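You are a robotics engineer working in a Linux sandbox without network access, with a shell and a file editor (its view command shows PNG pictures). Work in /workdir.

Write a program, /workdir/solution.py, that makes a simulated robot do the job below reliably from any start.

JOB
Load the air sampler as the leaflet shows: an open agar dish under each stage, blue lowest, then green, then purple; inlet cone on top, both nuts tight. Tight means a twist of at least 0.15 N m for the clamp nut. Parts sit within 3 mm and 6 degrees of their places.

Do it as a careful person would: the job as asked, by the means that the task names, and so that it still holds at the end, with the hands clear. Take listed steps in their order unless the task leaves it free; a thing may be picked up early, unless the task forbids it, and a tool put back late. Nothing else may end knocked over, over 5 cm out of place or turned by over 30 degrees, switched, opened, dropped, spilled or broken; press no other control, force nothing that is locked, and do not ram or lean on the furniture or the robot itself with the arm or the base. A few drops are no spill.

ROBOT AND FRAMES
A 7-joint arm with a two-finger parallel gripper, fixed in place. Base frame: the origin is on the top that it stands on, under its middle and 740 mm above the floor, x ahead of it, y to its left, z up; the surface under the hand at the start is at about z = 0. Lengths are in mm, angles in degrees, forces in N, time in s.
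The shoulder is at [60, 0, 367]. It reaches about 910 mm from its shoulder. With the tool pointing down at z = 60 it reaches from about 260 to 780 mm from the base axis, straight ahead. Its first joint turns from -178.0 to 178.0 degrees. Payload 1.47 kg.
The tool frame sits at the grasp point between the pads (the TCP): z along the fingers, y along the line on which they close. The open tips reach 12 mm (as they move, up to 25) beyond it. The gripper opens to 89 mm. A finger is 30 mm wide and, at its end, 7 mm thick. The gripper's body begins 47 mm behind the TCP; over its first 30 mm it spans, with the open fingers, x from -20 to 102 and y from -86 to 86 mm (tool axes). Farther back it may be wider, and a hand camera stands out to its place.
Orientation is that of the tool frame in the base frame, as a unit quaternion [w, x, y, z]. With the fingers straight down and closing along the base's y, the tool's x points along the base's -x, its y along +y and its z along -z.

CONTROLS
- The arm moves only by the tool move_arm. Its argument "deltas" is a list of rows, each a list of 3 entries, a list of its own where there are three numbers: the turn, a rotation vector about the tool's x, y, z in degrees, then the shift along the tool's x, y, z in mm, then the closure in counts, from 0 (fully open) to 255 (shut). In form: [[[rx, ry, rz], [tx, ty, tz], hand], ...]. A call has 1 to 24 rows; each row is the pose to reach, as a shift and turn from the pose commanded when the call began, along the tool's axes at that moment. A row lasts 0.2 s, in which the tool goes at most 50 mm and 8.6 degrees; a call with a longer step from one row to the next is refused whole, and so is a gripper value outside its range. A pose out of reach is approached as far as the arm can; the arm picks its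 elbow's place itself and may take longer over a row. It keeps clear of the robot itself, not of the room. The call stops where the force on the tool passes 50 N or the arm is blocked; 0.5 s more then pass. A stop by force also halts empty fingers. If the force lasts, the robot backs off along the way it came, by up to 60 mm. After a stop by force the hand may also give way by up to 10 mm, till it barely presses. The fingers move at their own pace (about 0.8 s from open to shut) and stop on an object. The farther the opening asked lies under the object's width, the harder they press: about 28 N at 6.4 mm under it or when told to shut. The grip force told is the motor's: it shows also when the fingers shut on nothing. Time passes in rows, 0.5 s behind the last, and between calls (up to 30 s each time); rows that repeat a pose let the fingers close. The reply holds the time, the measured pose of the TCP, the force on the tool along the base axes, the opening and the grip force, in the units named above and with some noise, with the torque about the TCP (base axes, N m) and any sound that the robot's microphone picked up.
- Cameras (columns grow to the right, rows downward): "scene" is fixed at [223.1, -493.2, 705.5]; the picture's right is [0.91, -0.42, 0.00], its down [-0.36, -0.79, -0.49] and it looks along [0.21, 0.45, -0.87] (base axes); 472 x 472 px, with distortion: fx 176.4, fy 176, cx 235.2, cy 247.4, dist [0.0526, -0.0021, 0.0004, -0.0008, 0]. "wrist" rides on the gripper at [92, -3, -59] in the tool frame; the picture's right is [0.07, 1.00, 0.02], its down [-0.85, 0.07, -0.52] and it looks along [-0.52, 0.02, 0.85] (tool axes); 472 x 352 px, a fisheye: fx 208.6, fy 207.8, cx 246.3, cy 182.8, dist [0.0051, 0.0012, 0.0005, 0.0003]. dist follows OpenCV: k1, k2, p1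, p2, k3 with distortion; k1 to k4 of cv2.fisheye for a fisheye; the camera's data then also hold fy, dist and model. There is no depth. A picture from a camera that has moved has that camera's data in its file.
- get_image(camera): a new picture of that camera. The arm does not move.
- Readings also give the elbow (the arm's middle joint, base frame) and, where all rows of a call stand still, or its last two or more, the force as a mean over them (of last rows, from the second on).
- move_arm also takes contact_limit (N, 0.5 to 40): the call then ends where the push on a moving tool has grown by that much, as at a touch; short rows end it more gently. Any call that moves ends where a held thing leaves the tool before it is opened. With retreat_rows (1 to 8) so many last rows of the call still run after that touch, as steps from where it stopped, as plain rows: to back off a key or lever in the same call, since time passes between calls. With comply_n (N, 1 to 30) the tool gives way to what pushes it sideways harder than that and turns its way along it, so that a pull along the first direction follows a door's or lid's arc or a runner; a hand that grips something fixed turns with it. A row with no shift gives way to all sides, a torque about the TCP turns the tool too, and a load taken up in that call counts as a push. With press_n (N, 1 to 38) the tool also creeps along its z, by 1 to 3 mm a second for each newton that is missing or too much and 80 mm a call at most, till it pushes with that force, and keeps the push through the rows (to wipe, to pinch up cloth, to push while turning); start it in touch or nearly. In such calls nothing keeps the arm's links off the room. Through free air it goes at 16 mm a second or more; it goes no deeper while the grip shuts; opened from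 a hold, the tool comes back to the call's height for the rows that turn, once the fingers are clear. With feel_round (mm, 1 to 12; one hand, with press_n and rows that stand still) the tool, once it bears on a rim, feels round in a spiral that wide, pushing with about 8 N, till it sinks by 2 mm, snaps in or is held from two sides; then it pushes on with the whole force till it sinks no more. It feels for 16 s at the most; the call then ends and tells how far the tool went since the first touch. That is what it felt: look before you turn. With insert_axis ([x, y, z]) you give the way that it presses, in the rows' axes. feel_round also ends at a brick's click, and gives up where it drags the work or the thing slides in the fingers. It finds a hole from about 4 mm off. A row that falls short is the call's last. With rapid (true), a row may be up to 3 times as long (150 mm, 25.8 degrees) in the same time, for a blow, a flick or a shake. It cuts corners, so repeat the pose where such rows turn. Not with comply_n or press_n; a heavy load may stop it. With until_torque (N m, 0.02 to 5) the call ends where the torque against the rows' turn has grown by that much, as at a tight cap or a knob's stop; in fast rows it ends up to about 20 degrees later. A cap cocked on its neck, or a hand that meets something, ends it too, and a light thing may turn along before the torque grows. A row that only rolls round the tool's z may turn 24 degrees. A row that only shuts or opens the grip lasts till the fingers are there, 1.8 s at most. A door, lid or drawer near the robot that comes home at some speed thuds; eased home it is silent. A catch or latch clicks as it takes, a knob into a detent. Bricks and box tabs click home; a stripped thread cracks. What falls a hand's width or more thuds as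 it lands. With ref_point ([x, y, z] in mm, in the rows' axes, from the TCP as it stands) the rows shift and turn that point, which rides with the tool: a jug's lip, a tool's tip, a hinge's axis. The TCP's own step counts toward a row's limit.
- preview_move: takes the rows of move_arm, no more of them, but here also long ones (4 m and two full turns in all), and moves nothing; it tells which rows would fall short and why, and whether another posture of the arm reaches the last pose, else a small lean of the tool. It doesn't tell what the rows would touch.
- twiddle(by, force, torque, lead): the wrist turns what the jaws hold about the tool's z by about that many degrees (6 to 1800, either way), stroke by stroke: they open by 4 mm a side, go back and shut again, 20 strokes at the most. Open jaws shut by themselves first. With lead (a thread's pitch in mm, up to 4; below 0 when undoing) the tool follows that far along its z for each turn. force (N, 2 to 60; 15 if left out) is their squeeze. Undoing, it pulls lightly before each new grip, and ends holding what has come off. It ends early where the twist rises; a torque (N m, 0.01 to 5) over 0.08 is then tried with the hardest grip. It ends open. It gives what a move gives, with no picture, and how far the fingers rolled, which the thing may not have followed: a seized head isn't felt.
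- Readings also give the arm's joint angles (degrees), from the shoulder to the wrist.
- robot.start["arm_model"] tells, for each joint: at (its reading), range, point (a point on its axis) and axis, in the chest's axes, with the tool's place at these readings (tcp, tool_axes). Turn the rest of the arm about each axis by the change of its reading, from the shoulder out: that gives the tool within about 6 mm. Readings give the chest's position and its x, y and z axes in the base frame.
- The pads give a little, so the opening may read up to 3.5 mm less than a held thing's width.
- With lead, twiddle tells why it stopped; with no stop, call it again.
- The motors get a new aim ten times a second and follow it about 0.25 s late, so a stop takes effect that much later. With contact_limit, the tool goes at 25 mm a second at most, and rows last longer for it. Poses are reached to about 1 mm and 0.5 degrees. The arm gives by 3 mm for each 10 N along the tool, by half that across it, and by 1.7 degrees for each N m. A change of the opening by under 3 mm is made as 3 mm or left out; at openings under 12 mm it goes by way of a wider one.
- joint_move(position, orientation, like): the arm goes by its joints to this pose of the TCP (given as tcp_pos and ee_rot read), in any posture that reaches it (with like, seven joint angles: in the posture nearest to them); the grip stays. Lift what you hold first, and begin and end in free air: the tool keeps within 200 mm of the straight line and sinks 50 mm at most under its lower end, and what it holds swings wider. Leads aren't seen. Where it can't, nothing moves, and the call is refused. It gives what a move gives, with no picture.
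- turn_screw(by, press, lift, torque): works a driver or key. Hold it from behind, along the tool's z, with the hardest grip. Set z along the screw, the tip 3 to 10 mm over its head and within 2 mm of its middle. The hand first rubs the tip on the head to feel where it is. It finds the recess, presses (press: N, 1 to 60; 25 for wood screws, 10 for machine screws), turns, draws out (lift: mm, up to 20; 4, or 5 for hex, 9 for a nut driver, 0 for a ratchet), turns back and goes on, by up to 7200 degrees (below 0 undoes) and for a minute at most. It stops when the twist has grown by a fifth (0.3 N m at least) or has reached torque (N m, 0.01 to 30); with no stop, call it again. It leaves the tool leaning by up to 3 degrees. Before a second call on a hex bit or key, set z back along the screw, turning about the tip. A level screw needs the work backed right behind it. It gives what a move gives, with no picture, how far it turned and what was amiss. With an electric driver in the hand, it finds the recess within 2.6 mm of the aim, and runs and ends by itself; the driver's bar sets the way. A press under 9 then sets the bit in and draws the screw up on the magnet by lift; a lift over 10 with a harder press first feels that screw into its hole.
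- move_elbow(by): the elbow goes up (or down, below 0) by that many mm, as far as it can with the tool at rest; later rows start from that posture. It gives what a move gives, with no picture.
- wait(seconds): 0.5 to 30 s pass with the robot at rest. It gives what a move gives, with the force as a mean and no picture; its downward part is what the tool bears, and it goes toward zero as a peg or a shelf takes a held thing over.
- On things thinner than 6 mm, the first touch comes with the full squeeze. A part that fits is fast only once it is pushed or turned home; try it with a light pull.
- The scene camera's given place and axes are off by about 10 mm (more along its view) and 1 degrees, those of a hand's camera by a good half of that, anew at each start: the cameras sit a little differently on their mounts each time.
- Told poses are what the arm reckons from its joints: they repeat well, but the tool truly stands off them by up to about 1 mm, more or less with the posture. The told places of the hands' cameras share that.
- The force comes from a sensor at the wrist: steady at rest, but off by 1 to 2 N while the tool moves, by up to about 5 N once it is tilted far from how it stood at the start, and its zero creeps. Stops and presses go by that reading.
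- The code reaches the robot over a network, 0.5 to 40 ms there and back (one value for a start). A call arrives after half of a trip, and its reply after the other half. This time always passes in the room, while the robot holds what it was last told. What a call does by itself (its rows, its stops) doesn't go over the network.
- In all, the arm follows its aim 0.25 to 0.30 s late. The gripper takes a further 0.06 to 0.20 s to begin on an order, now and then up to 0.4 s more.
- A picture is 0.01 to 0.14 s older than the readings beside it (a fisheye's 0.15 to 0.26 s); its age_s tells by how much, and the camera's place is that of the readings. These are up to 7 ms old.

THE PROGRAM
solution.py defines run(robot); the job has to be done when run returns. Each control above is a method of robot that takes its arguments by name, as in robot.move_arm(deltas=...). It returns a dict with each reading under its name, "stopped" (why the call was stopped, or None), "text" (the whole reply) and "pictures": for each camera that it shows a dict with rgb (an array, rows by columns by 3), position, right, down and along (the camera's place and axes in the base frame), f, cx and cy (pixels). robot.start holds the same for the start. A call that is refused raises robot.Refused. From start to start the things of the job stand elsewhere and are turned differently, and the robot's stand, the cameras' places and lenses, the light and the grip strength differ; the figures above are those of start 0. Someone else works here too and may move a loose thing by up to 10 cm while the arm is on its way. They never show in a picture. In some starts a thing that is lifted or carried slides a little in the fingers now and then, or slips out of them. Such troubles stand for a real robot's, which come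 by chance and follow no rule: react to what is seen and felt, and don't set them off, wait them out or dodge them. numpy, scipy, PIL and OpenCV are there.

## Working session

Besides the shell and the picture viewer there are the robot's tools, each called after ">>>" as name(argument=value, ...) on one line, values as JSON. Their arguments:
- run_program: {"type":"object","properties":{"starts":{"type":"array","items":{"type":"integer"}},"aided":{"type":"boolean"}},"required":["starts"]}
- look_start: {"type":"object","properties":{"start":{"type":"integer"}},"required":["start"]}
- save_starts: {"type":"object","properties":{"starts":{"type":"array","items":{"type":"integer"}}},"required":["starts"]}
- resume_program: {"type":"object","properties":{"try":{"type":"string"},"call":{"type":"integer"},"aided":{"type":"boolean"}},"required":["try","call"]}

Start 0 reads:
time: 0.0
tcp_pos: [459.4, 55.3, 271.9]
ee_rot: [0.0, 0.0, 1.0, 0.0]
wrist_force: [0.0, 0.0, 0.0]
moment: [0.0, 0.0, 0.0]
opening: 88.7
grasp_force: 0.1
joint angles: [85.9, -31.3, -71.9, 134.0, -34.3, 61.5, -145.2]
elbow: [99.9, -141.7, 626.0]
chest position: [0.2, 0.1, 367.2]
chest axes: [[1.0, 0.0004, 0.0], [-0.0004, 1.0, 0.0], [0.0, 0.0, 1.0]]
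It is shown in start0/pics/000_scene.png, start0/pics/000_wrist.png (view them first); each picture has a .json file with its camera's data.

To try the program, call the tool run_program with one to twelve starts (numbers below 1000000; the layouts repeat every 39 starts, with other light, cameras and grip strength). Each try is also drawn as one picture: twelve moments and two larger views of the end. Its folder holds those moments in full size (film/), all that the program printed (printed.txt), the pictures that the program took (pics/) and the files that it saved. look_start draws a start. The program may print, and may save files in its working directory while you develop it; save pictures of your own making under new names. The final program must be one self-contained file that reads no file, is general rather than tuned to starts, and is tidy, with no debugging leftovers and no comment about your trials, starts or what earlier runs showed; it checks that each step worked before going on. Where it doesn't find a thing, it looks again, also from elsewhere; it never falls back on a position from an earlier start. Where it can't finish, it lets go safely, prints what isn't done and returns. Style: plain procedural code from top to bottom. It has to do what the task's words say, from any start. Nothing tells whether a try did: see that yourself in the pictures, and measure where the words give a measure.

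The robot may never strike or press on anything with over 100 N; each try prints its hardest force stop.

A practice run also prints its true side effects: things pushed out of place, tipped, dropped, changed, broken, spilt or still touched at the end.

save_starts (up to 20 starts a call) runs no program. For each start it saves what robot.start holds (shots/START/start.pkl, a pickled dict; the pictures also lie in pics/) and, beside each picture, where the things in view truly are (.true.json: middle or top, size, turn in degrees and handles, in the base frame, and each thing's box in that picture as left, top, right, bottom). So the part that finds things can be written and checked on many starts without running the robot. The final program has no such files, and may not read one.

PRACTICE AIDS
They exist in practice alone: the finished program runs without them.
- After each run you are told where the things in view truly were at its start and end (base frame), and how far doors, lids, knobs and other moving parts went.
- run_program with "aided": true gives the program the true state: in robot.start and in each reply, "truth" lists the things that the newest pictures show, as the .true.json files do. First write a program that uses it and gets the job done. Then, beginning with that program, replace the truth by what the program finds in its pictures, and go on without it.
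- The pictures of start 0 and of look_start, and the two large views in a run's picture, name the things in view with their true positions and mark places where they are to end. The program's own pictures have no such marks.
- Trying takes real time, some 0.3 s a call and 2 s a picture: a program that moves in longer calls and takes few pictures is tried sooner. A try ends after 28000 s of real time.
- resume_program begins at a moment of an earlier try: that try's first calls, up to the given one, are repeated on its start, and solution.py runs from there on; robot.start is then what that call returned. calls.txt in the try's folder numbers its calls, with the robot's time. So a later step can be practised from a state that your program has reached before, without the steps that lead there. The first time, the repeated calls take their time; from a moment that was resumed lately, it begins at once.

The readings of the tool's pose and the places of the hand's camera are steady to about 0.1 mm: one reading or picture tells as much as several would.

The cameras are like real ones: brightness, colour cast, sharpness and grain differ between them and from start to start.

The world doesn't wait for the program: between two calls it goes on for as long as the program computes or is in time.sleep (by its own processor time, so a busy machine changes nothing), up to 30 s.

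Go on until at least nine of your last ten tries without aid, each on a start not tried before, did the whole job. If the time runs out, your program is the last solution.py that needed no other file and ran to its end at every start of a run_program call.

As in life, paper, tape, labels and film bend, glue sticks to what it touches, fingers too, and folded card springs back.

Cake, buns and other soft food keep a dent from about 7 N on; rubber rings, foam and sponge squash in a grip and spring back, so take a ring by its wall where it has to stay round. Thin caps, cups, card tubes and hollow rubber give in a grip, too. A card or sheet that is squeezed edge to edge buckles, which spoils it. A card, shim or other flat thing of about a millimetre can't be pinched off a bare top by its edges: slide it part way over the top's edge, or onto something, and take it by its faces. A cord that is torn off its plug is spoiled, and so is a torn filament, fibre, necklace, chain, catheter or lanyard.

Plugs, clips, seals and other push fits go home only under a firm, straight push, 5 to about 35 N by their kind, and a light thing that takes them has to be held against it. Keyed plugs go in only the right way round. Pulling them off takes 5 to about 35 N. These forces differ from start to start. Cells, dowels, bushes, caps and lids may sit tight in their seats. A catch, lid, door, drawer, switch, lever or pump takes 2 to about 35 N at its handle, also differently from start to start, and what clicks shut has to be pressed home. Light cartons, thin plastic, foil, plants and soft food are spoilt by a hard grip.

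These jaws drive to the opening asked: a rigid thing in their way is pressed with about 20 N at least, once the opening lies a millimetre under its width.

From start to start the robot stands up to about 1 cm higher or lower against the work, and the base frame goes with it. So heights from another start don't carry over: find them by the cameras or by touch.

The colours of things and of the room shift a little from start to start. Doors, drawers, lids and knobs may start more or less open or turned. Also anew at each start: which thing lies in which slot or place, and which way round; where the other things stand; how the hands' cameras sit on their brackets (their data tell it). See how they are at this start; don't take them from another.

```bash
cd /workdir; ls -laR . | head -50; cat start0/pics/*.json; nproc; free -g; python3 -c "import cv2, scipy, numpy; print(cv2.__version__, scipy.__version__, numpy.__version__)"
```

```text
.:
total 16
drwxr-xr-x  4 agent agent 4096 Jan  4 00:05 .
drwxr-xr-x 22 root  root  4096 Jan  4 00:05 ..
drwxr-xr-x  2 agent agent 4096 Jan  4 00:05 pics
drwxr-xr-x  3 agent agent 4096 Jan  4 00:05 start0

./pics:
total 8
drwxr-xr-x 2 agent agent 4096 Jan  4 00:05 .
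drwxr-xr-x 4 agent agent 4096 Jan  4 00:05 ..

./start0:
total 12
drwxr-xr-x 3 agent agent 4096 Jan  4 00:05 .
drwxr-xr-x 4 agent agent 4096 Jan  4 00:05 ..
drwxr-xr-x 2 agent agent 4096 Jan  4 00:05 pics

./start0/pics:
total 576
drwxr-xr-x 2 agent agent   4096 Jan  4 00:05 .
drwxr-xr-x 3 agent agent   4096 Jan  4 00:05 ..
-rw-r--r-- 1 agent agent    275 Jan  1  1970 000_scene.json
-rw-r--r-- 1 agent agent 296045 Jan  1  1970 000_scene.png
-rw-r--r-- 1 agent agent    270 Jan  1  1970 000_wrist.json
-rw-r--r-- 1 agent agent 273856 Jan  1  1970 000_wrist.png
{"position": [223.1, -493.2, 705.5], "right": [0.9086, -0.4176, 0.0], "down": [-0.3632, -0.7902, -0.4937], "along": [0.2062, 0.4486, -0.8696], "f": 176.4, "cx": 235.2, "cy": 247.4, "fy": 176.0, "dist": [0.0526, -0.0021, 0.0004, -0.0008, 0], "model": "radial", "age_s": 0.128}{"position": [367.4, 52.3, 331.6], "right": [-0.0667, 0.9976, -0.0172], "down": [0.8493, 0.0658, 0.5238], "along": [0.5237, 0.0204, -0.8517], "f": 208.6, "cx": 246.3, "cy": 182.8, "fy": 207.8, "dist": [0.0051, 0.0012, 0.0005, 0.0003], "model": "fisheye", "age_s": 0.231}2
               total        used        free      shared  buff/cache   available
Mem:               3           0           3           0           0           3
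Swap:              0           0           0
4.12.0 1.16.1 2.3.5
```

View /workdir/start0/pics/000_scene.png

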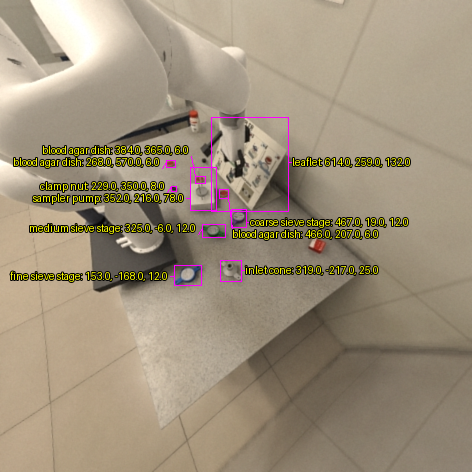

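View /workdir/start0/pics/000_wrist.png

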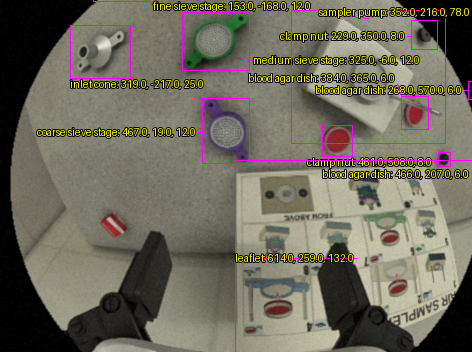

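>>> save_starts(starts=[0,1,2,3,4,5,6,7,8,9,10,11,12,13,14,15,16,17,18,19])

```text
shots/0: start.pkl, pics/000_scene.true.json, pics/000_wrist.true.json
shots/1: start.pkl, pics/000_scene.true.json, pics/000_wrist.true.json
shots/2: start.pkl, pics/000_scene.true.json, pics/000_wrist.true.json
shots/3: start.pkl, pics/000_scene.true.json, pics/000_wrist.true.json
shots/4: start.pkl, pics/000_scene.true.json, pics/000_wrist.true.json
shots/5: start.pkl, pics/000_scene.true.json, pics/000_wrist.true.json
shots/6: start.pkl, pics/000_scene.true.json, pics/000_wrist.true.json
shots/7: start.pkl, pics/000_scene.true.json, pics/000_wrist.true.json
shots/8: start.pkl, pics/000_scene.true.json, pics/000_wrist.true.json
shots/9: start.pkl, pics/000_scene.true.json, pics/000_wrist.true.json
shots/10: start.pkl, pics/000_scene.true.json, pics/000_wrist.true.json
shots/11: start.pkl, pics/000_scene.true.json, pics/000_wrist.true.json
shots/12: start.pkl, pics/000_scene.true.json, pics/000_wrist.true.json
shots/13: start.pkl, pics/000_scene.true.json, pics/000_wrist.true.json
shots/14: start.pkl, pics/000_scene.true.json, pics/000_wrist.true.json
shots/15: start.pkl, pics/000_scene.true.json, pics/000_wrist.true.json
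shots/16: start.pkl, pics/000_scene.true.json, pics/000_wrist.true.json
shots/17: start.pkl, pics/000_scene.true.json, pics/000_wrist.true.json
shots/18: start.pkl, pics/000_scene.true.json, pics/000_wrist.true.json
shots/19: start.pkl, pics/000_scene.true.json, pics/000_wrist.true.json
```

```bash
cd /workdir; ls -R shots | head -30; cat shots/0/pics/*.true.json; python3 -c "
import pickle
d=pickle.load(open('shots/0/start.pkl','rb'))
for k,v in d.items():
    if k!='pictures': print(k,v)
for k,v in d['pictures'].items(): print(k,{a:b for a,b in v.items() if a!='rgb'})
"; pip list 2>/dev/null; which gcc g++ cc
```

```text
shots:
0
1
10
11
12
13
14
15
16
17
18
19
2
3
4
5
6
7
8
9

shots/0:
pics
start.pkl

shots/0/pics:
000_scene.json
000_scene.png
000_scene.true.json
{"time_s": 0.0, "things": [{"name": "blood agar dish", "centre": [466.0, 207.0, 6.0], "size": [50.0, 50.0, 13.0], "yaw": -144.0, "tilt": 0, "foot_top_z": [0.0, 13.0], "box": [219, 189, 228, 198]}, {"name": "fine sieve stage", "centre": [153.0, -168.0, 12.0], "size": [120.0, 60.0, 24.0], "yaw": 15.0, "tilt": 0, "foot_top_z": [0.0, 24.0], "box": [174, 265, 201, 285]}, {"name": "blood agar dish", "centre": [268.0, 570.0, 6.0], "size": [50.0, 50.0, 13.0], "yaw": -140.0, "tilt": 0, "foot_top_z": [0.0, 13.0], "box": [166, 160, 175, 167]}, {"name": "medium sieve stage", "centre": [325.0, -6.0, 12.0], "size": [120.0, 60.0, 24.0], "yaw": 134.0, "tilt": 0, "foot_top_z": [0.0, 24.0], "box": [202, 224, 225, 237]}, {"name": "blood agar dish", "centre": [384.0, 365.0, 6.0], "size": [50.0, 50.0, 13.0], "yaw": -75.0, "tilt": 0, "foot_top_z": [0.0, 13.0], "box": [195, 176, 205, 183]}, {"name": "coarse sieve stage", "centre": [467.0, 19.0, 12.0], "size": [120.0, 60.0, 24.0], "yaw": 33.0, "tilt": 0, "foot_top_z": [0.0, 24.0],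 "box": [231, 209, 246, 227]}, {"name": "inlet cone", "centre": [319.0, -217.0, 25.0], "size": [120.0, 60.0, 50.0], "yaw": 111.0, "tilt": 0, "foot_top_z": [0.0, 50.0], "box": [220, 260, 241, 281]}, {"name": "clamp nut", "centre": [461.0, 508.0, 8.0], "size": [27.0, 27.0, 17.0], "yaw": 85.0, "tilt": 0, "foot_top_z": [0.0, 17.0]}, {"name": "clamp nut", "centre": [229.0, 350.0, 8.0], "size": [27.0, 27.0, 17.0], "yaw": -16.0, "tilt": 0, "foot_top_z": [0.0, 17.0], "box": [171, 186, 176, 191]}, {"name": "sampler pump", "centre": [352.0, 216.0, 78.0], "size": [150.0, 120.0, 156.0], "yaw": -108.0, "tilt": 0, "foot_top_z": [0.0, 156.0], "box": [190, 167, 216, 210]}, {"name": "leaflet", "centre": [614.0, 259.0, 132.0], "size": [420.0, 193.0, 265.0], "yaw": -82.0, "tilt": 0, "foot_top_z": [0.0, 265.0], "box": [211, 117, 288, 211]}]}{"time_s": 0.0, "things": [{"name": "blood agar dish", "centre": [466.0, 207.0, 6.0], "size": [50.0, 50.0, 13.0], "yaw": -144.0, "tilt": 0, "foot_top_z": [0.0, 13.0], "box": [322, 125, 352, 156]}, {"name": "fine sieve stage", "centre": [153.0, -168.0, 12.0], "size": [120.0, 60.0, 24.0], "yaw": 15.0, "tilt": 0, "foot_top_z": [0.0, 24.0], "box": [93, -42, 149, 1]}, {"name": "blood agar dish", "centre": [268.0, 570.0, 6.0], "size": [50.0, 50.0, 13.0], "yaw": -140.0, "tilt": 0, "foot_top_z": [0.0, 13.0], "box": [468, 81, 476, 99]}, {"name": "medium sieve stage", "centre": [325.0, -6.0, 12.0], "size": [120.0, 60.0, 24.0], "yaw": 134.0, "tilt": 0, "foot_top_z": [0.0, 24.0], "box": [182, 12, 249, 70]}, {"name": "blood agar dish", "centre": [384.0, 365.0, 6.0], "size": [50.0, 50.0, 13.0], "yaw": -75.0, "tilt": 0, "foot_top_z": [0.0, 13.0], "box": [401, 96, 428, 129]}, {"name": "coarse sieve stage", "centre": [467.0, 19.0, 12.0], "size": [120.0, 60.0, 24.0], "yaw":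 33.0, "tilt": 0, "foot_top_z": [0.0, 24.0], "box": [202, 98, 249, 163]}, {"name": "inlet cone", "centre": [319.0, -217.0, 25.0], "size": [120.0, 60.0, 50.0], "yaw": 111.0, "tilt": 0, "foot_top_z": [0.0, 50.0], "box": [70, 25, 130, 78]}, {"name": "clamp nut", "centre": [461.0, 508.0, 8.0], "size": [27.0, 27.0, 17.0], "yaw": 85.0, "tilt": 0, "foot_top_z": [0.0, 17.0], "box": [438, 152, 450, 166]}, {"name": "clamp nut", "centre": [229.0, 350.0, 8.0], "size": [27.0, 27.0, 17.0], "yaw": -16.0, "tilt": 0, "foot_top_z": [0.0, 17.0], "box": [411, 20, 437, 49]}, {"name": "sampler pump", "centre": [352.0, 216.0, 78.0], "size": [150.0, 120.0, 156.0], "yaw": -108.0, "tilt": 0, "foot_top_z": [0.0, 156.0], "box": [291, 10, 445, 143]}, {"name": "leaflet", "centre": [614.0, 259.0, 132.0], "size": [420.0, 193.0, 265.0], "yaw": -82.0, "tilt": 0, "foot_top_z": [0.0, 265.0], "box": [235, 160, 479, 357]}]}stopped None
text time: 0.0
tcp_pos: [459.4, 55.3, 271.9]
ee_rot: [0.0, 0.0, 1.0, 0.0]
wrist_force: [0.0, 0.0, 0.0]
moment: [0.0, 0.0, 0.0]
opening: 88.7
grasp_force: 0.1
joint angles: [85.9, -31.3, -71.9, 134.0, -34.3, 61.5, -145.2]
elbow: [99.9, -141.7, 626.0]
chest position: [0.2, 0.1, 367.2]
chest axes: [[1.0, 0.0004, 0.0], [-0.0004, 1.0, 0.0], [0.0, 0.0, 1.0]]
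time 0.0
tcp_pos [459.4, 55.3, 271.9]
ee_rot [0.0, 0.0, 1.0, 0.0]
wrist_force [0.0, 0.0, 0.0]
moment [0.0, 0.0, 0.0]
opening 88.7
grasp_force 0.1
joint angles [85.9, -31.3, -71.9, 134.0, -34.3, 61.5, -145.2]
elbow [99.9, -141.7, 626.0]
chest position [0.2, 0.1, 367.2]
chest axes [[1.0, 0.0004, 0.0], [-0.0004, 1.0, 0.0], [0.0, 0.0, 1.0]]
arm_model {'at': [85.93, -31.35, -71.94, 133.97, -34.25, 61.53, -145.21], 'range': [[-175.0, 175.0], [-116.0, 118.0], [-175.0, 175.0], [-3.0, 181.0], [-175.0, 175.0], [-95.0, 178.0], [-175.0, 175.0]], 'point': [[60.0, 0.0, 0.0], [60.0, 0.0, 0.0], [49.2, -152.0, 250.3], [99.9, -141.7, 258.7], [397.1, 11.7, 151.7], [397.1, 11.7, 151.7], [459.5, 55.1, 54.7]], 'axis': [[0.0, 0.0, 1.0], [-0.9975, 0.0711, 0.0], [-0.037, -0.5189, 0.854], [-0.2515, 0.832, 0.4946], [0.7218, 0.5017, -0.4769], [-0.5708, 0.8211, -0.0001], [-0.0001, -0.0003, -1.0]], 'slides': [False, False, False, False, False, False, False], 'tcp': [459.5, 55.0, -95.1], 'tool_axes': [[-1.0, -0.0003, 0.0001], [-0.0003, 1.0, -0.0003], [-0.0001, -0.0003, -1.0]]}
scene {'position': array([ 223.1, -493.2,  705.5]), 'right': array([ 0.9086, -0.4176,  0.    ]), 'down': array([-0.3632, -0.7902, -0.4937]), 'along': array([ 0.2062,  0.4486, -0.8696]), 'f': 176.4, 'cx': 235.2, 'cy': 247.4, 'fy': 176.0, 'dist': array([ 0.0526, -0.0021,  0.0004, -0.0008,  0.    ]), 'model': 'radial', 'age_s': 0.128}
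wrist {'position': array([367.4,  52.3, 331.6]), 'right': array([-0.0667,  0.9976, -0.0172]), 'down': array([0.8493, 0.0658, 0.5238]), 'along': array([ 0.5237,  0.0204, -0.8517]), 'f': 208.6, 'cx': 246.3, 'cy': 182.8, 'fy': 207.8, 'dist': array([0.0051, 0.0012, 0.0005, 0.0003]), 'model': 'fisheye', 'age_s': 0.231}which: no gcc in (/usr/local/sbin:/usr/local/bin:/usr/sbin:/usr/bin:/sbin:/bin)
which: no g++ in (/usr/local/sbin:/usr/local/bin:/usr/sbin:/usr/bin:/sbin:/bin)
which: no cc in (/usr/local/sbin:/usr/local/bin:/usr/sbin:/usr/bin:/sbin:/bin)
```

>>> save_starts(starts=[20,21,22,23,24,25,26,27,28,29,30,31,32,33,34,35,36,37,38])

```text
shots/20: start.pkl, pics/000_scene.true.json, pics/000_wrist.true.json
shots/21: start.pkl, pics/000_scene.true.json, pics/000_wrist.true.json
shots/22: start.pkl, pics/000_scene.true.json, pics/000_wrist.true.json
shots/23: start.pkl, pics/000_scene.true.json, pics/000_wrist.true.json
shots/24: start.pkl, pics/000_scene.true.json, pics/000_wrist.true.json
shots/25: start.pkl, pics/000_scene.true.json, pics/000_wrist.true.json
shots/26: start.pkl, pics/000_scene.true.json, pics/000_wrist.true.json
shots/27: start.pkl, pics/000_scene.true.json, pics/000_wrist.true.json
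shots/28: start.pkl, pics/000_scene.true.json, pics/000_wrist.true.json
shots/29: start.pkl, pics/000_scene.true.json, pics/000_wrist.true.json
shots/30: start.pkl, pics/000_scene.true.json, pics/000_wrist.true.json
shots/31: start.pkl, pics/000_scene.true.json, pics/000_wrist.true.json
shots/32: start.pkl, pics/000_scene.true.json, pics/000_wrist.true.json
shots/33: start.pkl, pics/000_scene.true.json, pics/000_wrist.true.json
shots/34: start.pkl, pics/000_scene.true.json, pics/000_wrist.true.json
shots/35: start.pkl, pics/000_scene.true.json, pics/000_wrist.true.json
shots/36: start.pkl, pics/000_scene.true.json, pics/000_wrist.true.json
shots/37: start.pkl, pics/000_scene.true.json, pics/000_wrist.true.json
shots/38: start.pkl, pics/000_scene.true.json, pics/000_wrist.true.json
```

```bash
cd /workdir; ls; python3 --version; python3 -c "import matplotlib; print(matplotlib.__version__)"; python3 -c "import skimage"; python3 -c "import sklearn"; python3 -c "import torch"; python3 -c "import numba"
```

```text
pics
shots
start0
Python 3.13.15Traceback (most recent call last):
  File "<string>", line 1, in <module>
    import matplotlib; print(matplotlib.__version__)
    ^^^^^^^^^^^^^^^^^
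ModuleNotFoundError: No module named 'matplotlib'
Traceback (most recent call last):
  File "<string>", line 1, in <module>
    import skimage
ModuleNotFoundError: No module named 'skimage'
Traceback (most recent call last):
  File "<string>", line 1, in <module>
    import sklearn
ModuleNotFoundError: No module named 'sklearn'
Traceback (most recent call last):
  File "<string>", line 1, in <module>
    import torch
ModuleNotFoundError: No module named 'torch'
Traceback (most recent call last):
  File "<string>", line 1, in <module>
    import numba
ModuleNotFoundError: No module named 'numba'
```

```bash
cd /workdir; mkdir -p dev; cat > dev/layouts.py <<'E'
import json,pickle,numpy as np,cv2
tiles=[]
col={'blood agar dish':(0,0,255),'fine sieve stage':(255,100,0),'medium sieve stage':(0,180,0),'coarse sieve stage':(200,0,160),'inlet cone':(120,120,120),'clamp nut':(0,0,0),'sampler pump':(0,140,200),'leaflet':(80,160,160)}
for s in range(39):
    T={}
    for c in ('scene','wrist'):
        for t in json.load(open(f'shots/{s}/pics/000_{c}.true.json'))['things']:
            T[(t['name'],tuple(t['centre']))]=t
    d=pickle.load(open(f'shots/{s}/start.pkl','rb'))
    print(s,d['tcp_pos'],d['ee_rot'],d['joint angles'],d['pictures']['scene']['position'],len(T))
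    print('    ',' '.join(f"{t['name'].split()[0]}{[int(x) for x in t['centre']]}/{int(t['yaw'])}" for t in sorted(T.values(),key=lambda t:t['name'])))
    im=np.full((300,340,3),255,np.uint8)
    P=lambda x,y:(int(170-y/4.5),int(230-x/4.5))
    cv2.circle(im,P(0,0),20,(0,0,0),1);cv2.circle(im,P(0,0),int(260/4.5),(200,200,200),1);cv2.circle(im,P(0,0),int(780/4.5),(200,200,200),1)
    for t in T.values():
        a=np.radians(t['yaw']);u=np.array([np.cos(a),np.sin(a)]);v=np.array([-u[1],u[0]]);c=np.array(t['centre'][:2]);sx,sy=t['size'][:2]
        pts=np.array([P(*(c+i*u*sx/2+j*v*sy/2)) for i,j in((1,1),(1,-1),(-1,-1),(-1,1))])
        cv2.polylines(im,[pts],True,col.get(t['name'],(0,255,255)),1)
    cv2.drawMarker(im,P(*d['tcp_pos'][:2]),(0,0,0),0,8)
    cv2.drawMarker(im,P(*d['pictures']['scene']['position'][:2]),(255,0,0),1,8)
    cv2.putText(im,str(s),(5,20),0,.6,(0,0,0));cv2.rectangle(im,(0,0),(339,299),(0,0,0))
    tiles.append(im)
tiles.append(tiles[0]*0)
for k in range(2):
    cv2.imwrite(f'dev/layouts{k}.png',np.vstack([np.hstack(tiles[k*20+i*5:k*20+i*5+5]) for i in range(4)]))
E
python3 dev/layouts.py
```

```text
0 [459.4, 55.3, 271.9] [0.0, 0.0, 1.0, 0.0] [85.9, -31.3, -71.9, 134.0, -34.3, 61.5, -145.2] [ 223.1 -493.2  705.5] 11
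     blood[466, 207, 6]/-144 blood[268, 570, 6]/-140 blood[384, 365, 6]/-75 clamp[461, 508, 8]/85 clamp[229, 350, 8]/-16 coarse[467, 19, 12]/33 fine[153, -168, 12]/15 inlet[319, -217, 25]/111 leaflet[614, 259, 132]/-82 medium[325, -6, 12]/134 sampler[352, 216, 78]/-108
1 [277.8, 289.0, 277.8] [0.0, 0.0, 1.0, 0.0] [44.9, -17.5, 7.8, 143.2, 2.9, 54.2, -129.4] [ 219.9 -490.5  700.1] 11
     blood[300, 347, -1]/119 blood[85, 550, -1]/132 blood[238, 423, -1]/70 clamp[231, 548, 1]/-67 clamp[331, 535, 1]/-22 coarse[174, -5, 5]/-59 fine[394, -23, 5]/-62 inlet[373, -223, 18]/-71 leaflet[504, 211, 125]/-73 medium[191, -289, 5]/-118 sampler[306, 169, 71]/-73
2 [139.0, -432.8, 337.6] [0.0, 0.001, 1.0, 0.0] [-82.0, -6.0, 2.3, 121.8, 0.3, 64.2, 100.2] [ 393.7 -493.7  538.3] 11
     blood[485, -288, -2]/-7 blood[620, -189, -2]/-151 blood[708, -223, -2]/172 clamp[594, -239, 0]/-149 clamp[451, 3, 0]/-78 coarse[185, -400, 3]/-30 fine[170, -218, 3]/-159 inlet[-7, -334, 16]/169 leaflet[405, -527, 124]/-167 medium[-99, -200, 3]/165 sampler[320, -302, 70]/-126
3 [439.4, -16.8, 349.3] [0.0, 0.0, 1.0, 0.0] [76.6, -48.2, -60.5, 128.5, -40.9, 82.7, -146.7] [  56.8 -490.4  541.5] 11
     blood[663, 96, -2]/17 blood[422, 263, -2]/171 blood[707, 309, -2]/61 clamp[634, 269, 0]/-80 clamp[369, 147, 0]/-163 coarse[480, -126, 4]/73 fine[367, -227, 4]/-12 inlet[292, -352, 17]/126 leaflet[656, -188, 125]/-129 medium[303, -110, 4]/-163 sampler[432, 29, 70]/-136
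4 [510.0, -157.5, 279.0] [0.0, 0.0, 1.0, 0.0] [57.2, 47.1, -93.1, 116.4, 49.4, 74.6, 125.3] [222.1 640.5 707.1] 12
     blood[277, 204, 6]/134 blood[360, 300, 6]/-153 blood[240, 504, 6]/-172 clamp[109, 319, 8]/-169 clamp[390, 224, 8]/150 coarse[218, -43, 12]/118 cover[712, -395, 11]/-78 fine[452, -138, 12]/35 inlet[463, -329, 25]/-31 leaflet[608, 191, 132]/-83 medium[205, -244, 12]/179 sampler[355, 41, 78]/-70
5 [309.3, 363.0, 252.1] [0.0, 0.0, 1.0, 0.0] [49.8, 0.0, 5.7, 130.1, 0.0, 49.9, -124.4] [  51.  -491.2  700.7] 10
     blood[328, 204, 0]/-85 blood[693, 241, 0]/-2 blood[592, 75, 0]/78 clamp[575, 264, 2]/13 clamp[551, 176, 2]/-135 coarse[188, 65, 6]/-172 fine[216, -115, 6]/-142 inlet[163, -407, 19]/7 medium[297, -195, 6]/75 sampler[461, 17, 72]/-138
6 [442.7, -135.6, 329.7] [0.0, 0.001, 1.0, 0.0] [-106.8, -50.7, 67.7, 125.6, 46.2, 82.5, 122.6] [221.1 490.3 705.4] 10
     blood[283, 171, 4]/-145 blood[400, 215, 4]/-20 blood[523, 72, 4]/56 clamp[141, 37, 6]/160 clamp[326, 384, 6]/88 coarse[472, -155, 10]/-19 fine[356, -211, 10]/-51 inlet[586, -224, 23]/-107 medium[592, -22, 10]/-66 sampler[371, 59, 76]/-40
7 [448.7, 111.6, 331.8] [-0.001, 0.002, 1.0, 0.0] [93.8, -36.7, -65.3, 127.1, -34.4, 73.5, -135.1] [223.9 494.9 696.5] 11
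     blood[517, 469, -2]/139 blood[284, 609, -2]/15 blood[302, 453, -2]/-43 clamp[470, 331, 0]/138 clamp[204, 475, 0]/-26 coarse[201, 138, 3]/-116 fine[227, -179, 3]/-166 inlet[434, -191, 16]/-79 leaflet[650, 158, 124]/-91 medium[384, 27, 3]/60 sampler[376, 275, 69]/-79
8 [329.9, 319.5, 313.1] [0.0, 0.001, 1.0, 0.0] [43.1, -8.9, 6.4, 128.9, 1.1, 59.9, -131.0] [ 401.4 -490.   707.2] 11
     blood[419, 285, 6]/-94 blood[278, 324, 6]/40 blood[103, 398, 6]/130 clamp[323, 289, 8]/-25 clamp[271, 406, 8]/39 coarse[455, -85, 11]/-7 fine[552, -284, 11]/-167 inlet[653, -187, 24]/175 leaflet[610, 376, 132]/-34 medium[576, 84, 11]/-58 sampler[419, 149, 78]/-37
9 [453.8, 50.2, 308.9] [0.0, -0.001, 1.0, 0.0] [83.3, -36.5, -65.9, 131.2, -35.4, 69.7, -143.8] [ 219.5 -489.3  540. ] 10
     blood[423, 132, -2]/168 blood[601, -24, -2]/53 blood[668, -125, -2]/-75 clamp[389, -284, 0]/50 clamp[582, 79, 0]/14 coarse[-127, -270, 4]/83 fine[270, -334, 4]/-136 inlet[138, -344, 17]/27 medium[410, -35, 4]/14 sampler[287, -192, 70]/-145
10 [460.0, -51.0, 338.2] [0.0, -0.001, 1.0, 0.0] [-94.5, -51.3, 66.3, 125.1, 46.0, 84.1, 134.3] [400.5 641.4 543.5] 9
     blood[471, 505, 3]/31 blood[339, 632, 3]/162 blood[489, 235, 3]/36 clamp[296, 430, 5]/87 clamp[454, 282, 5]/-72 coarse[365, 71, 9]/-38 fine[286, -89, 9]/-123 inlet[589, 12, 22]/175 medium[131, 192, 9]/109
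11 [269.9, 383.5, 275.5] [0.001, 0.002, 1.0, -0.001] [55.2, -2.6, 6.2, 128.8, 0.2, 53.8, -118.7] [ 404.  -491.1  703.8] 10
     blood[502, 33, 3]/35 blood[463, 307, 3]/-74 blood[420, 594, 3]/63 clamp[514, 169, 5]/-159 clamp[192, 422, 5]/103 coarse[430, -106, 8]/-92 fine[177, -125, 8]/-89 inlet[223, -238, 21]/62 medium[231, 96, 8]/56 sampler[411, 161, 75]/-77
12 [462.5, 3.7, 289.1] [0.0, 0.001, 1.0, 0.001] [75.2, -30.2, -68.0, 132.7, -31.3, 63.4, -154.3] [396.9 641.6 703.2] 11
     blood[373, 221, 3]/-113 blood[72, 297, 3]/78 blood[252, 458, 3]/-42 clamp[154, 153, 5]/131 clamp[300, 403, 5]/-39 coarse[314, -317, 8]/-10 fine[159, -225, 8]/-117 inlet[318, -140, 21]/58 leaflet[555, 36, 129]/-90 medium[396, 117, 8]/-66 sampler[280, 9, 75]/-74
13 [431.9, 314.3, 354.5] [0.0, 0.001, 1.0, 0.0] [34.0, 2.3, 6.3, 109.7, -0.3, 68.0, -139.5] [ 225.4 -493.3  697.6] 9
     blood[539, 25, -2]/84 blood[764, 96, -2]/-65 blood[619, -15, -2]/174 clamp[585, 160, 0]/10 clamp[671, 67, 0]/-172 coarse[368, -209, 3]/-166 fine[395, -3, 3]/-131 inlet[157, -399, 16]/144 medium[184, -232, 3]/-110
14 [311.3, 328.8, 269.9] [0.0, 0.001, 1.0, 0.0] [46.0, -6.5, 6.5, 134.0, 0.9, 52.5, -128.1] [  54.  -491.7  700.4] 11
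     blood[397, 269, 0]/-50 blood[337, 374, 0]/147 blood[557, 373, 0]/-56 clamp[224, 264, 2]/-79 clamp[352, 442, 2]/-20 coarse[184, -277, 5]/-20 fine[397, -70, 5]/7 inlet[369, -222, 18]/156 leaflet[589, 90, 126]/-86 medium[211, -57, 5]/167 sampler[334, 99, 71]/-80
15 [410.5, 146.7, 342.0] [0.0, 0.001, 1.0, -0.001] [72.0, -25.2, -43.2, 131.9, -18.5, 68.2, -141.2] [ 402.3 -491.9  697.7] 11
     blood[227, 144, -2]/115 blood[354, 417, -2]/-149 blood[128, 303, -2]/-177 clamp[291, 319, 0]/107 clamp[304, 205, 0]/101 coarse[388, -199, 3]/111 fine[186, -105, 3]/131 inlet[485, -352, 16]/-123 leaflet[590, 77, 124]/-84 medium[311, -363, 3]/-30 sampler[354, 2, 69]/-88
16 [151.2, 387.2, 312.6] [0.0, 0.0, 1.0, 0.0] [69.7, -12.8, 6.6, 132.8, 1.7, 59.9, -104.6] [394.9 497.  543.6] 9
     blood[405, 204, 5]/-13 blood[457, 528, 5]/81 blood[309, 313, 5]/-89 clamp[235, 268, 7]/-78 clamp[188, 344, 7]/176 coarse[508, -170, 11]/91 fine[243, -186, 11]/71 inlet[376, -241, 24]/-77 medium[277, -396, 11]/-143
17 [419.4, 267.8, 260.1] [0.0, 0.0, 1.0, 0.0] [28.9, 0.6, 7.8, 127.9, -0.2, 51.5, -143.2] [ 216.8 -638.4  547.6] 12
     blood[343, 198, 4]/-145 blood[253, 494, 4]/144 blood[356, 283, 4]/19 clamp[451, 336, 6]/17 clamp[198, 266, 6]/-30 coarse[243, -321, 10]/131 fine[102, -198, 10]/-155 inlet[401, -149, 23]/79 leaflet[562, -52, 130]/-95 medium[47, -334, 10]/16 reagent[623, 612, 95]/-95 sampler[305, -18, 76]/-90
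18 [376.7, -264.4, 359.8] [-0.001, 0.001, 1.0, 0.001] [-46.6, -12.0, 6.2, 124.2, 1.4, 67.9, 139.0] [  56.3 -490.6  543.3] 11
     blood[538, 3, 1]/22 blood[598, 241, 1]/-150 blood[577, 434, 1]/-102 clamp[775, 143, 3]/126 clamp[556, 178, 3]/-82 coarse[53, -212, 6]/178 fine[330, -249, 6]/36 inlet[191, -282, 19]/-132 leaflet[605, -215, 127]/-129 medium[287, -145, 6]/94 sampler[407, -32, 72]/-170
19 [445.9, -124.4, 304.3] [0.0, 0.002, 1.0, 0.0] [-105.9, -52.5, 70.5, 128.3, 49.3, 80.2, 122.9] [  54.6 -491.9  545.6] 11
     blood[276, 297, 5]/62 blood[521, 264, 5]/111 blood[414, 217, 5]/-13 clamp[378, 302, 7]/-107 clamp[310, 125, 7]/-139 coarse[150, -128, 10]/-76 fine[74, -402, 10]/172 inlet[334, -391, 23]/174 leaflet[584, -31, 131]/-96 medium[353, -250, 10]/-144 sampler[376, -46, 77]/-118
20 [425.7, 322.4, 341.8] [0.0, 0.0, 1.0, 0.0] [34.2, 2.9, 7.3, 111.1, -0.4, 66.0, -138.3] [ 396.2 -640.2  700.2] 11
     blood[283, 35, -1]/-43 blood[381, -14, -1]/-95 blood[376, 218, -1]/-71 clamp[468, 162, 1]/179 clamp[407, 68, 1]/-11 coarse[249, -347, 4]/-117 fine[62, -202, 4]/-167 inlet[130, -430, 17]/50 medium[371, -112, 4]/92 reagent[658, 413, 44]/-112 reagent[658, 413, 90]/-112
21 [438.8, 305.3, 314.5] [0.001, 0.001, 1.0, 0.001] [30.7, 3.8, 8.4, 114.6, -0.6, 61.5, -140.6] [ 394.3 -640.4  701.6] 12
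     blood[452, 135, -1]/-34 blood[268, 420, -1]/39 blood[291, 496, -1]/-100 clamp[435, 479, 1]/-137 clamp[236, 155, 1]/-12 coarse[354, -190, 5]/-142 fine[166, -120, 5]/-67 inlet[268, -343, 18]/141 leaflet[604, 70, 125]/-90 medium[139, -375, 5]/-163 reagent[658, 618, 90]/-98 sampler[332, 42, 71]/-55
22 [503.0, -179.2, 259.6] [0.0, 0.0, 1.0, 0.0] [-15.7, 6.0, -6.5, 121.4, 0.8, 52.6, 157.3] [403.4 490.9 707.2] 11
     blood[199, 281, 6]/102 blood[452, 278, 6]/-33 blood[440, 127, 6]/-57 clamp[319, 217, 8]/-117 clamp[326, 120, 8]/135 coarse[239, -262, 12]/64 fine[142, -405, 12]/-162 inlet[351, -392, 25]/49 leaflet[613, -69, 132]/-97 medium[419, -64, 12]/-92 sampler[308, -51, 78]/-97
23 [400.5, -231.8, 340.0] [0.0, 0.0, 1.0, 0.0] [-40.4, -11.5, 5.8, 127.0, 1.2, 64.5, 144.7] [  52.6 -638.4  541.6] 11
     blood[591, -17, -2]/-54 blood[692, -117, -2]/-44 blood[548, -231, -2]/25 clamp[626, 42, 0]/99 clamp[610, 140, 0]/-173 coarse[285, 33, 4]/-122 fine[55, -332, 4]/139 inlet[350, -421, 17]/-86 leaflet[626, -365, 125]/-149 medium[329, -244, 4]/147 sampler[460, -151, 70]/-150
24 [450.9, 238.1, 294.7] [0.0, 0.0, 1.0, -0.001] [24.3, -0.2, 7.0, 122.7, 0.0, 57.6, -148.6] [ 396.4 -491.3  699.3] 11
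     blood[283, 190, -1]/65 blood[262, 350, -1]/1 blood[360, 252, -1]/133 clamp[441, 105, 1]/99 clamp[127, 290, 1]/93 coarse[432, -126, 4]/109 fine[185, -321, 4]/84 inlet[494, -277, 17]/4 leaflet[654, 56, 125]/-77 medium[190, -125, 4]/-153 sampler[352, 10, 70]/-76
25 [461.4, -38.3, 260.6] [0.0, 0.0, 1.0, 0.0] [79.3, -42.0, -76.0, 133.7, -45.1, 66.6, -150.5] [220.6 492.8 698. ] 11
     blood[388, 493, -1]/-84 blood[284, 469, -1]/4 blood[216, 325, -1]/52 clamp[431, 348, 1]/122 clamp[430, 32, 1]/97 coarse[254, -349, 4]/-121 fine[438, -131, 4]/-2 inlet[408, -306, 17]/77 leaflet[623, 27, 125]/-84 medium[189, -71, 4]/-68 sampler[329, 49, 71]/-81
26 [453.7, 204.1, 360.3] [0.001, 0.0, 1.0, -0.001] [26.2, -6.1, 1.2, 118.2, 0.0, 67.9, -152.6] [ 56.5 496.2 544.3] 11
     blood[89, 549, 5]/-175 blood[293, 570, 5]/-153 blood[260, 657, 5]/-80 clamp[370, 318, 7]/-176 clamp[113, 628, 7]/-15 coarse[141, 282, 10]/101 fine[326, 246, 10]/11 inlet[426, 111, 23]/157 leaflet[531, 489, 131]/-81 medium[240, -51, 10]/84 sampler[257, 388, 77]/-44
27 [438.7, 305.2, 314.5] [0.001, 0.0, 1.0, 0.001] [30.7, 3.9, 8.4, 114.6, -0.6, 61.5, -140.7] [ 56.7 495.1 539.4] 11
     blood[385, 601, 0]/-45 blood[211, 636, 0]/85 blood[304, 462, 0]/-18 clamp[178, 539, 2]/-24 clamp[173, 363, 2]/-141 coarse[452, 85, 5]/-16 fine[215, -101, 5]/-75 inlet[521, -23, 18]/175 leaflet[614, 343, 126]/-86 medium[253, 118, 5]/7 sampler[357, 249, 71]/-76
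28 [378.8, 143.4, 364.3] [-0.001, 0.0, 1.0, 0.0] [65.2, -30.6, -34.0, 134.0, -17.3, 72.9, -139.7] [220.1 490.  545.5] 11
     blood[375, 429, 4]/98 blood[111, 357, 4]/82 blood[343, 301, 4]/-104 clamp[153, 293, 6]/-11 clamp[39, 311, 6]/-69 coarse[220, 29, 10]/-90 fine[367, -150, 10]/101 inlet[603, -86, 23]/113 leaflet[562, 354, 130]/-81 medium[401, 2, 10]/-10 sampler[355, 166, 76]/-74
29 [441.5, -0.7, 315.6] [0.001, 0.001, 1.0, -0.001] [68.7, -35.3, -59.6, 133.7, -32.3, 69.4, -153.0] [  55.7 -639.3  545.4] 11
     blood[353, 486, 2]/93 blood[231, 377, 2]/128 blood[347, 251, 2]/28 clamp[270, 265, 4]/178 clamp[475, 292, 4]/132 coarse[439, -82, 7]/-128 fine[226, -357, 7]/43 inlet[547, -225, 20]/-94 leaflet[635, 122, 128]/-88 medium[311, -99, 7]/87 sampler[380, 65, 74]/-63
30 [371.5, 142.9, 344.6] [0.0, 0.001, 1.0, 0.0] [56.4, -29.0, -27.3, 138.1, -13.8, 68.7, -142.8] [395.3 642.8 696.6] 11
     blood[392, 460, -3]/-150 blood[395, 577, -3]/-99 blood[303, 488, -3]/82 clamp[318, 583, -1]/103 clamp[216, 382, -1]/99 coarse[107, 207, 2]/-139 fine[185, -118, 2]/-132 inlet[339, -183, 15]/-60 leaflet[627, 251, 123]/-91 medium[329, 25, 2]/70 sampler[344, 301, 68]/-97
31 [251.3, 365.0, 251.3] [0.0, 0.0, 1.0, 0.0] [56.7, -5.1, 5.5, 135.9, 0.6, 49.2, -118.2] [ 398.8 -490.7  700.4] 10
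     blood[531, 490, 0]/58 blood[207, 435, 0]/-163 blood[490, 262, 0]/82 clamp[169, 90, 2]/155 clamp[367, 301, 2]/-84 coarse[96, -326, 5]/-50 fine[450, -24, 5]/-72 inlet[473, -294, 18]/-132 medium[414, -144, 5]/-42 sampler[357, 124, 71]/-102
32 [465.3, -205.8, 360.4] [0.0, 0.001, 1.0, 0.0] [-35.1, -4.1, 7.9, 116.0, 0.6, 68.0, 152.7] [ 224.2 -639.   548.8] 11
     blood[492, 37, 6]/51 blood[501, 137, 6]/-40 blood[542, 240, 6]/-39 clamp[376, 315, 8]/-44 clamp[487, 406, 8]/30 coarse[236, -33, 11]/-89 fine[138, -278, 11]/-177 inlet[463, -391, 24]/-114 leaflet[633, -93, 132]/-107 medium[433, -234, 11]/86 sampler[373, 10, 77]/-100
33 [181.6, 394.5, 262.6] [0.0, 0.0, 1.0, 0.0] [66.3, -6.1, 6.5, 134.8, 0.9, 51.2, -107.9] [ 394.1 -493.   706.3] 10
     blood[204, 232, 6]/22 blood[452, 105, 6]/-95 blood[359, 329, 6]/88 clamp[292, 309, 8]/-58 clamp[276, 574, 8]/144 coarse[277, -42, 11]/-112 fine[78, -252, 11]/139 inlet[413, -297, 24]/123 medium[410, -102, 11]/-152 sampler[337, 126, 77]/-103
34 [235.2, 408.7, 267.3] [0.0, 0.0, 1.0, 0.0] [60.7, -0.5, 6.1, 127.9, 0.1, 52.6, -113.3] [ 397.3 -489.9  543.7] 10
     blood[305, 282, 2]/150 blood[163, 328, 2]/177 blood[418, 232, 2]/-125 clamp[430, 374, 4]/-138 clamp[219, 142, 4]/57 coarse[358, -117, 8]/81 fine[473, 47, 8]/-95 inlet[391, -329, 21]/74 medium[173, -246, 8]/-77 sampler[348, 62, 74]/-78
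35 [508.9, -161.5, 270.0] [0.0, -0.001, 1.0, 0.001] [2.5, 5.4, -22.9, 120.8, 2.7, 54.2, 158.1] [399.8 490.3 541. ] 11
     blood[668, 324, 0]/-47 blood[717, 100, 0]/51 blood[478, 414, 0]/-75 clamp[823, 316, 2]/139 clamp[727, 190, 2]/-21 coarse[190, 16, 6]/-36 fine[307, 166, 6]/4 inlet[462, -208, 19]/-96 leaflet[816, -41, 126]/-134 medium[381, -72, 6]/-143 sampler[606, 118, 72]/-98
36 [459.0, -62.2, 331.5] [0.0, -0.001, 1.0, 0.0] [-96.7, -52.6, 67.1, 125.7, 47.4, 84.1, 132.0] [ 52.8 638.4 704. ] 11
     blood[273, 381, 1]/-175 blood[468, 208, 1]/132 blood[385, 289, 1]/130 clamp[390, 363, 3]/40 clamp[447, 410, 3]/112 coarse[210, 43, 6]/-103 fine[263, -175, 6]/-108 inlet[449, -212, 19]/-126 leaflet[640, 180, 127]/-96 medium[337, -47, 6]/-31 sampler[352, 134, 72]/-92
37 [318.5, -289.6, 332.8] [0.001, 0.0, 1.0, 0.0] [-53.5, -15.8, 4.8, 132.3, 1.5, 63.4, 130.5] [ 398.1 -491.6  544.3] 11
     blood[427, 294, 4]/29 blood[604, 69, 4]/-8 blood[390, 101, 4]/-44 clamp[544, 171, 6]/138 clamp[759, 124, 6]/-12 coarse[-10, -246, 10]/-151 fine[305, -369, 10]/-55 inlet[87, -375, 23]/-73 leaflet[589, -260, 130]/-133 medium[190, -229, 10]/61 sampler[420, -68, 76]/-159
38 [349.2, 280.5, 289.9] [0.0, 0.0, 1.0, 0.0] [37.8, -10.2, 6.0, 134.4, 1.3, 55.8, -136.9] [ 223.3 -491.5  697.1] 9
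     blood[461, 125, -3]/144 blood[591, 177, -3]/2 blood[747, 82, -3]/65 clamp[540, -64, -1]/-121 clamp[596, 40, -1]/-92 coarse[252, -239, 2]/32 fine[235, -33, 2]/62 inlet[287, -410, 15]/-137 medium[45, -289, 2]/50
```

View /workdir/dev/layouts0.png

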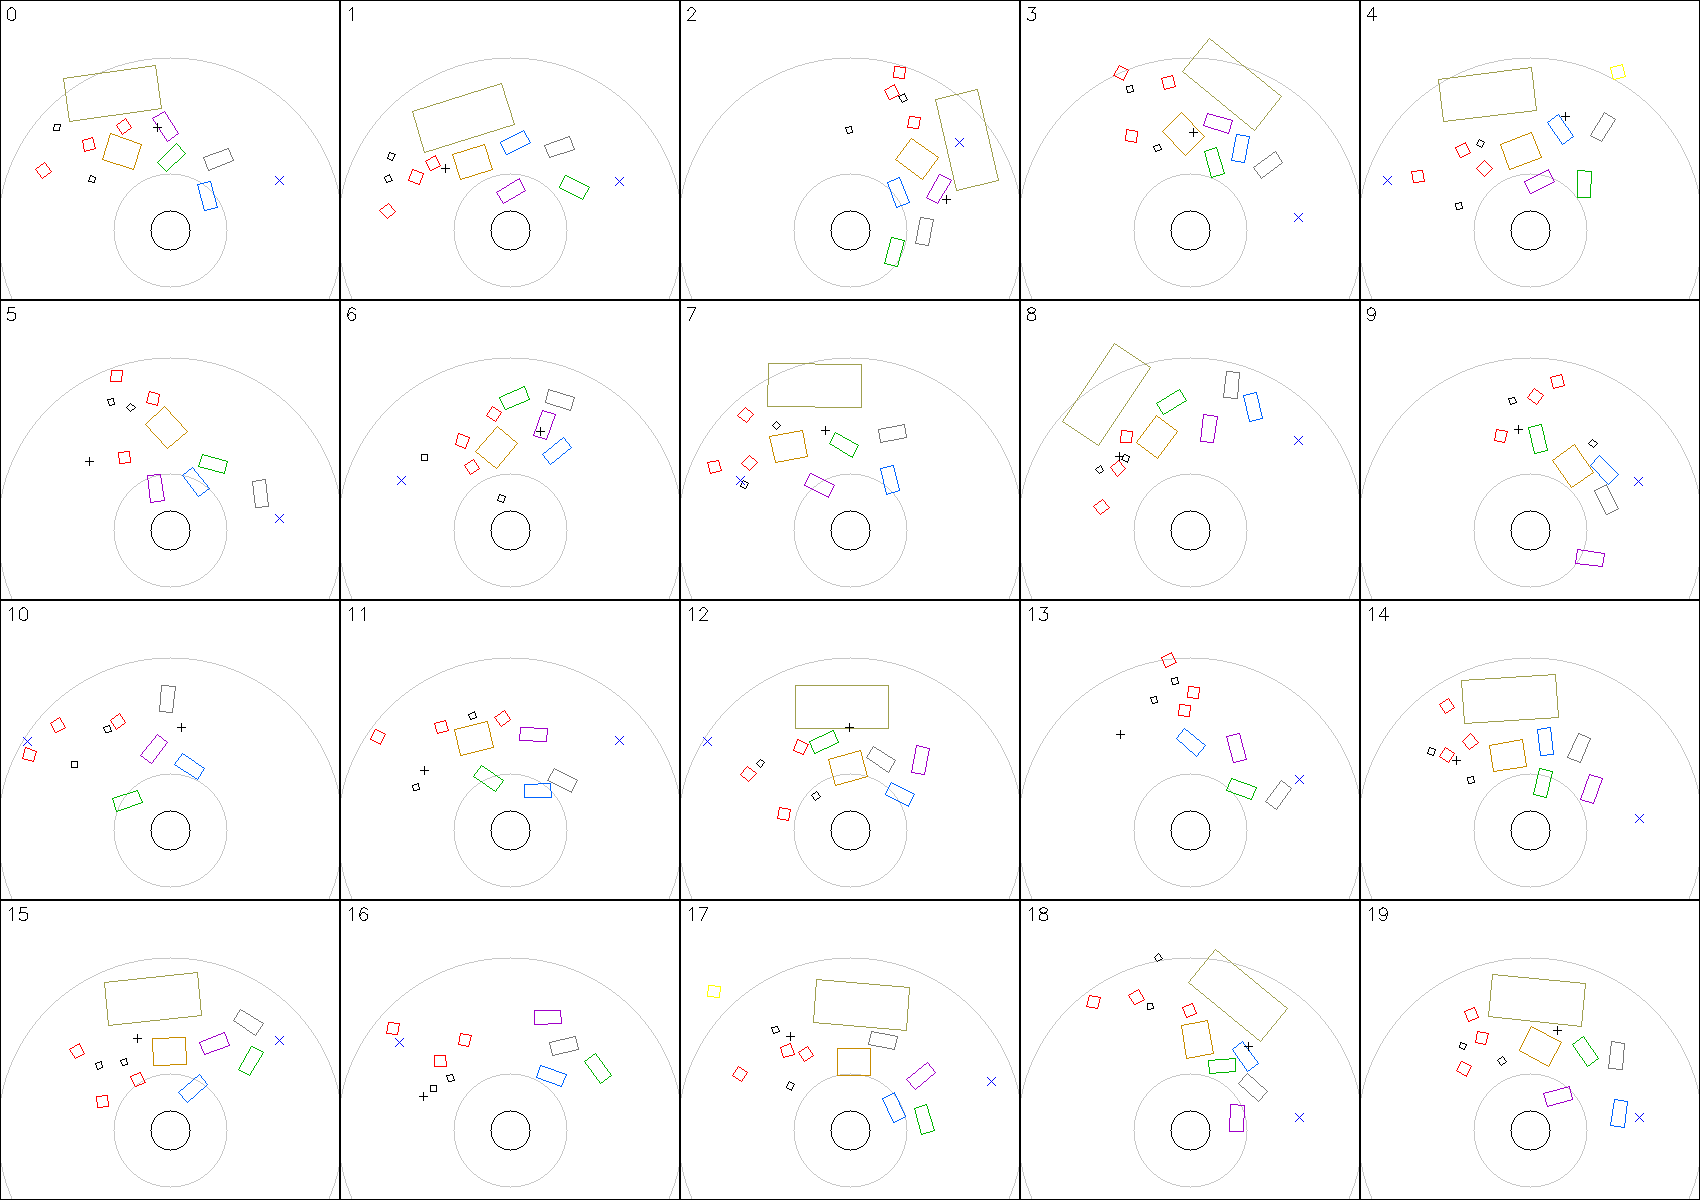

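```bash
cd /workdir; cat > dev/mont.py <<'E'
import pickle,numpy as np,cv2
for cam,n,w in (('wrist',20,4),('scene',12,4)):
    t=[]
    for s in range(n):
        d=pickle.load(open(f'shots/{s}/start.pkl','rb'))
        im=d['pictures'][cam]['rgb'][:,:,::-1].copy()
        cv2.putText(im,str(s),(5,20),0,.6,(0,255,255));t.append(im)
    cv2.imwrite(f'dev/m_{cam}.jpg',np.vstack([np.hstack(t[i:i+w]) for i in range(0,n,w)]),[1,92])
E
python3 dev/mont.py
```

```text
(no output)
```

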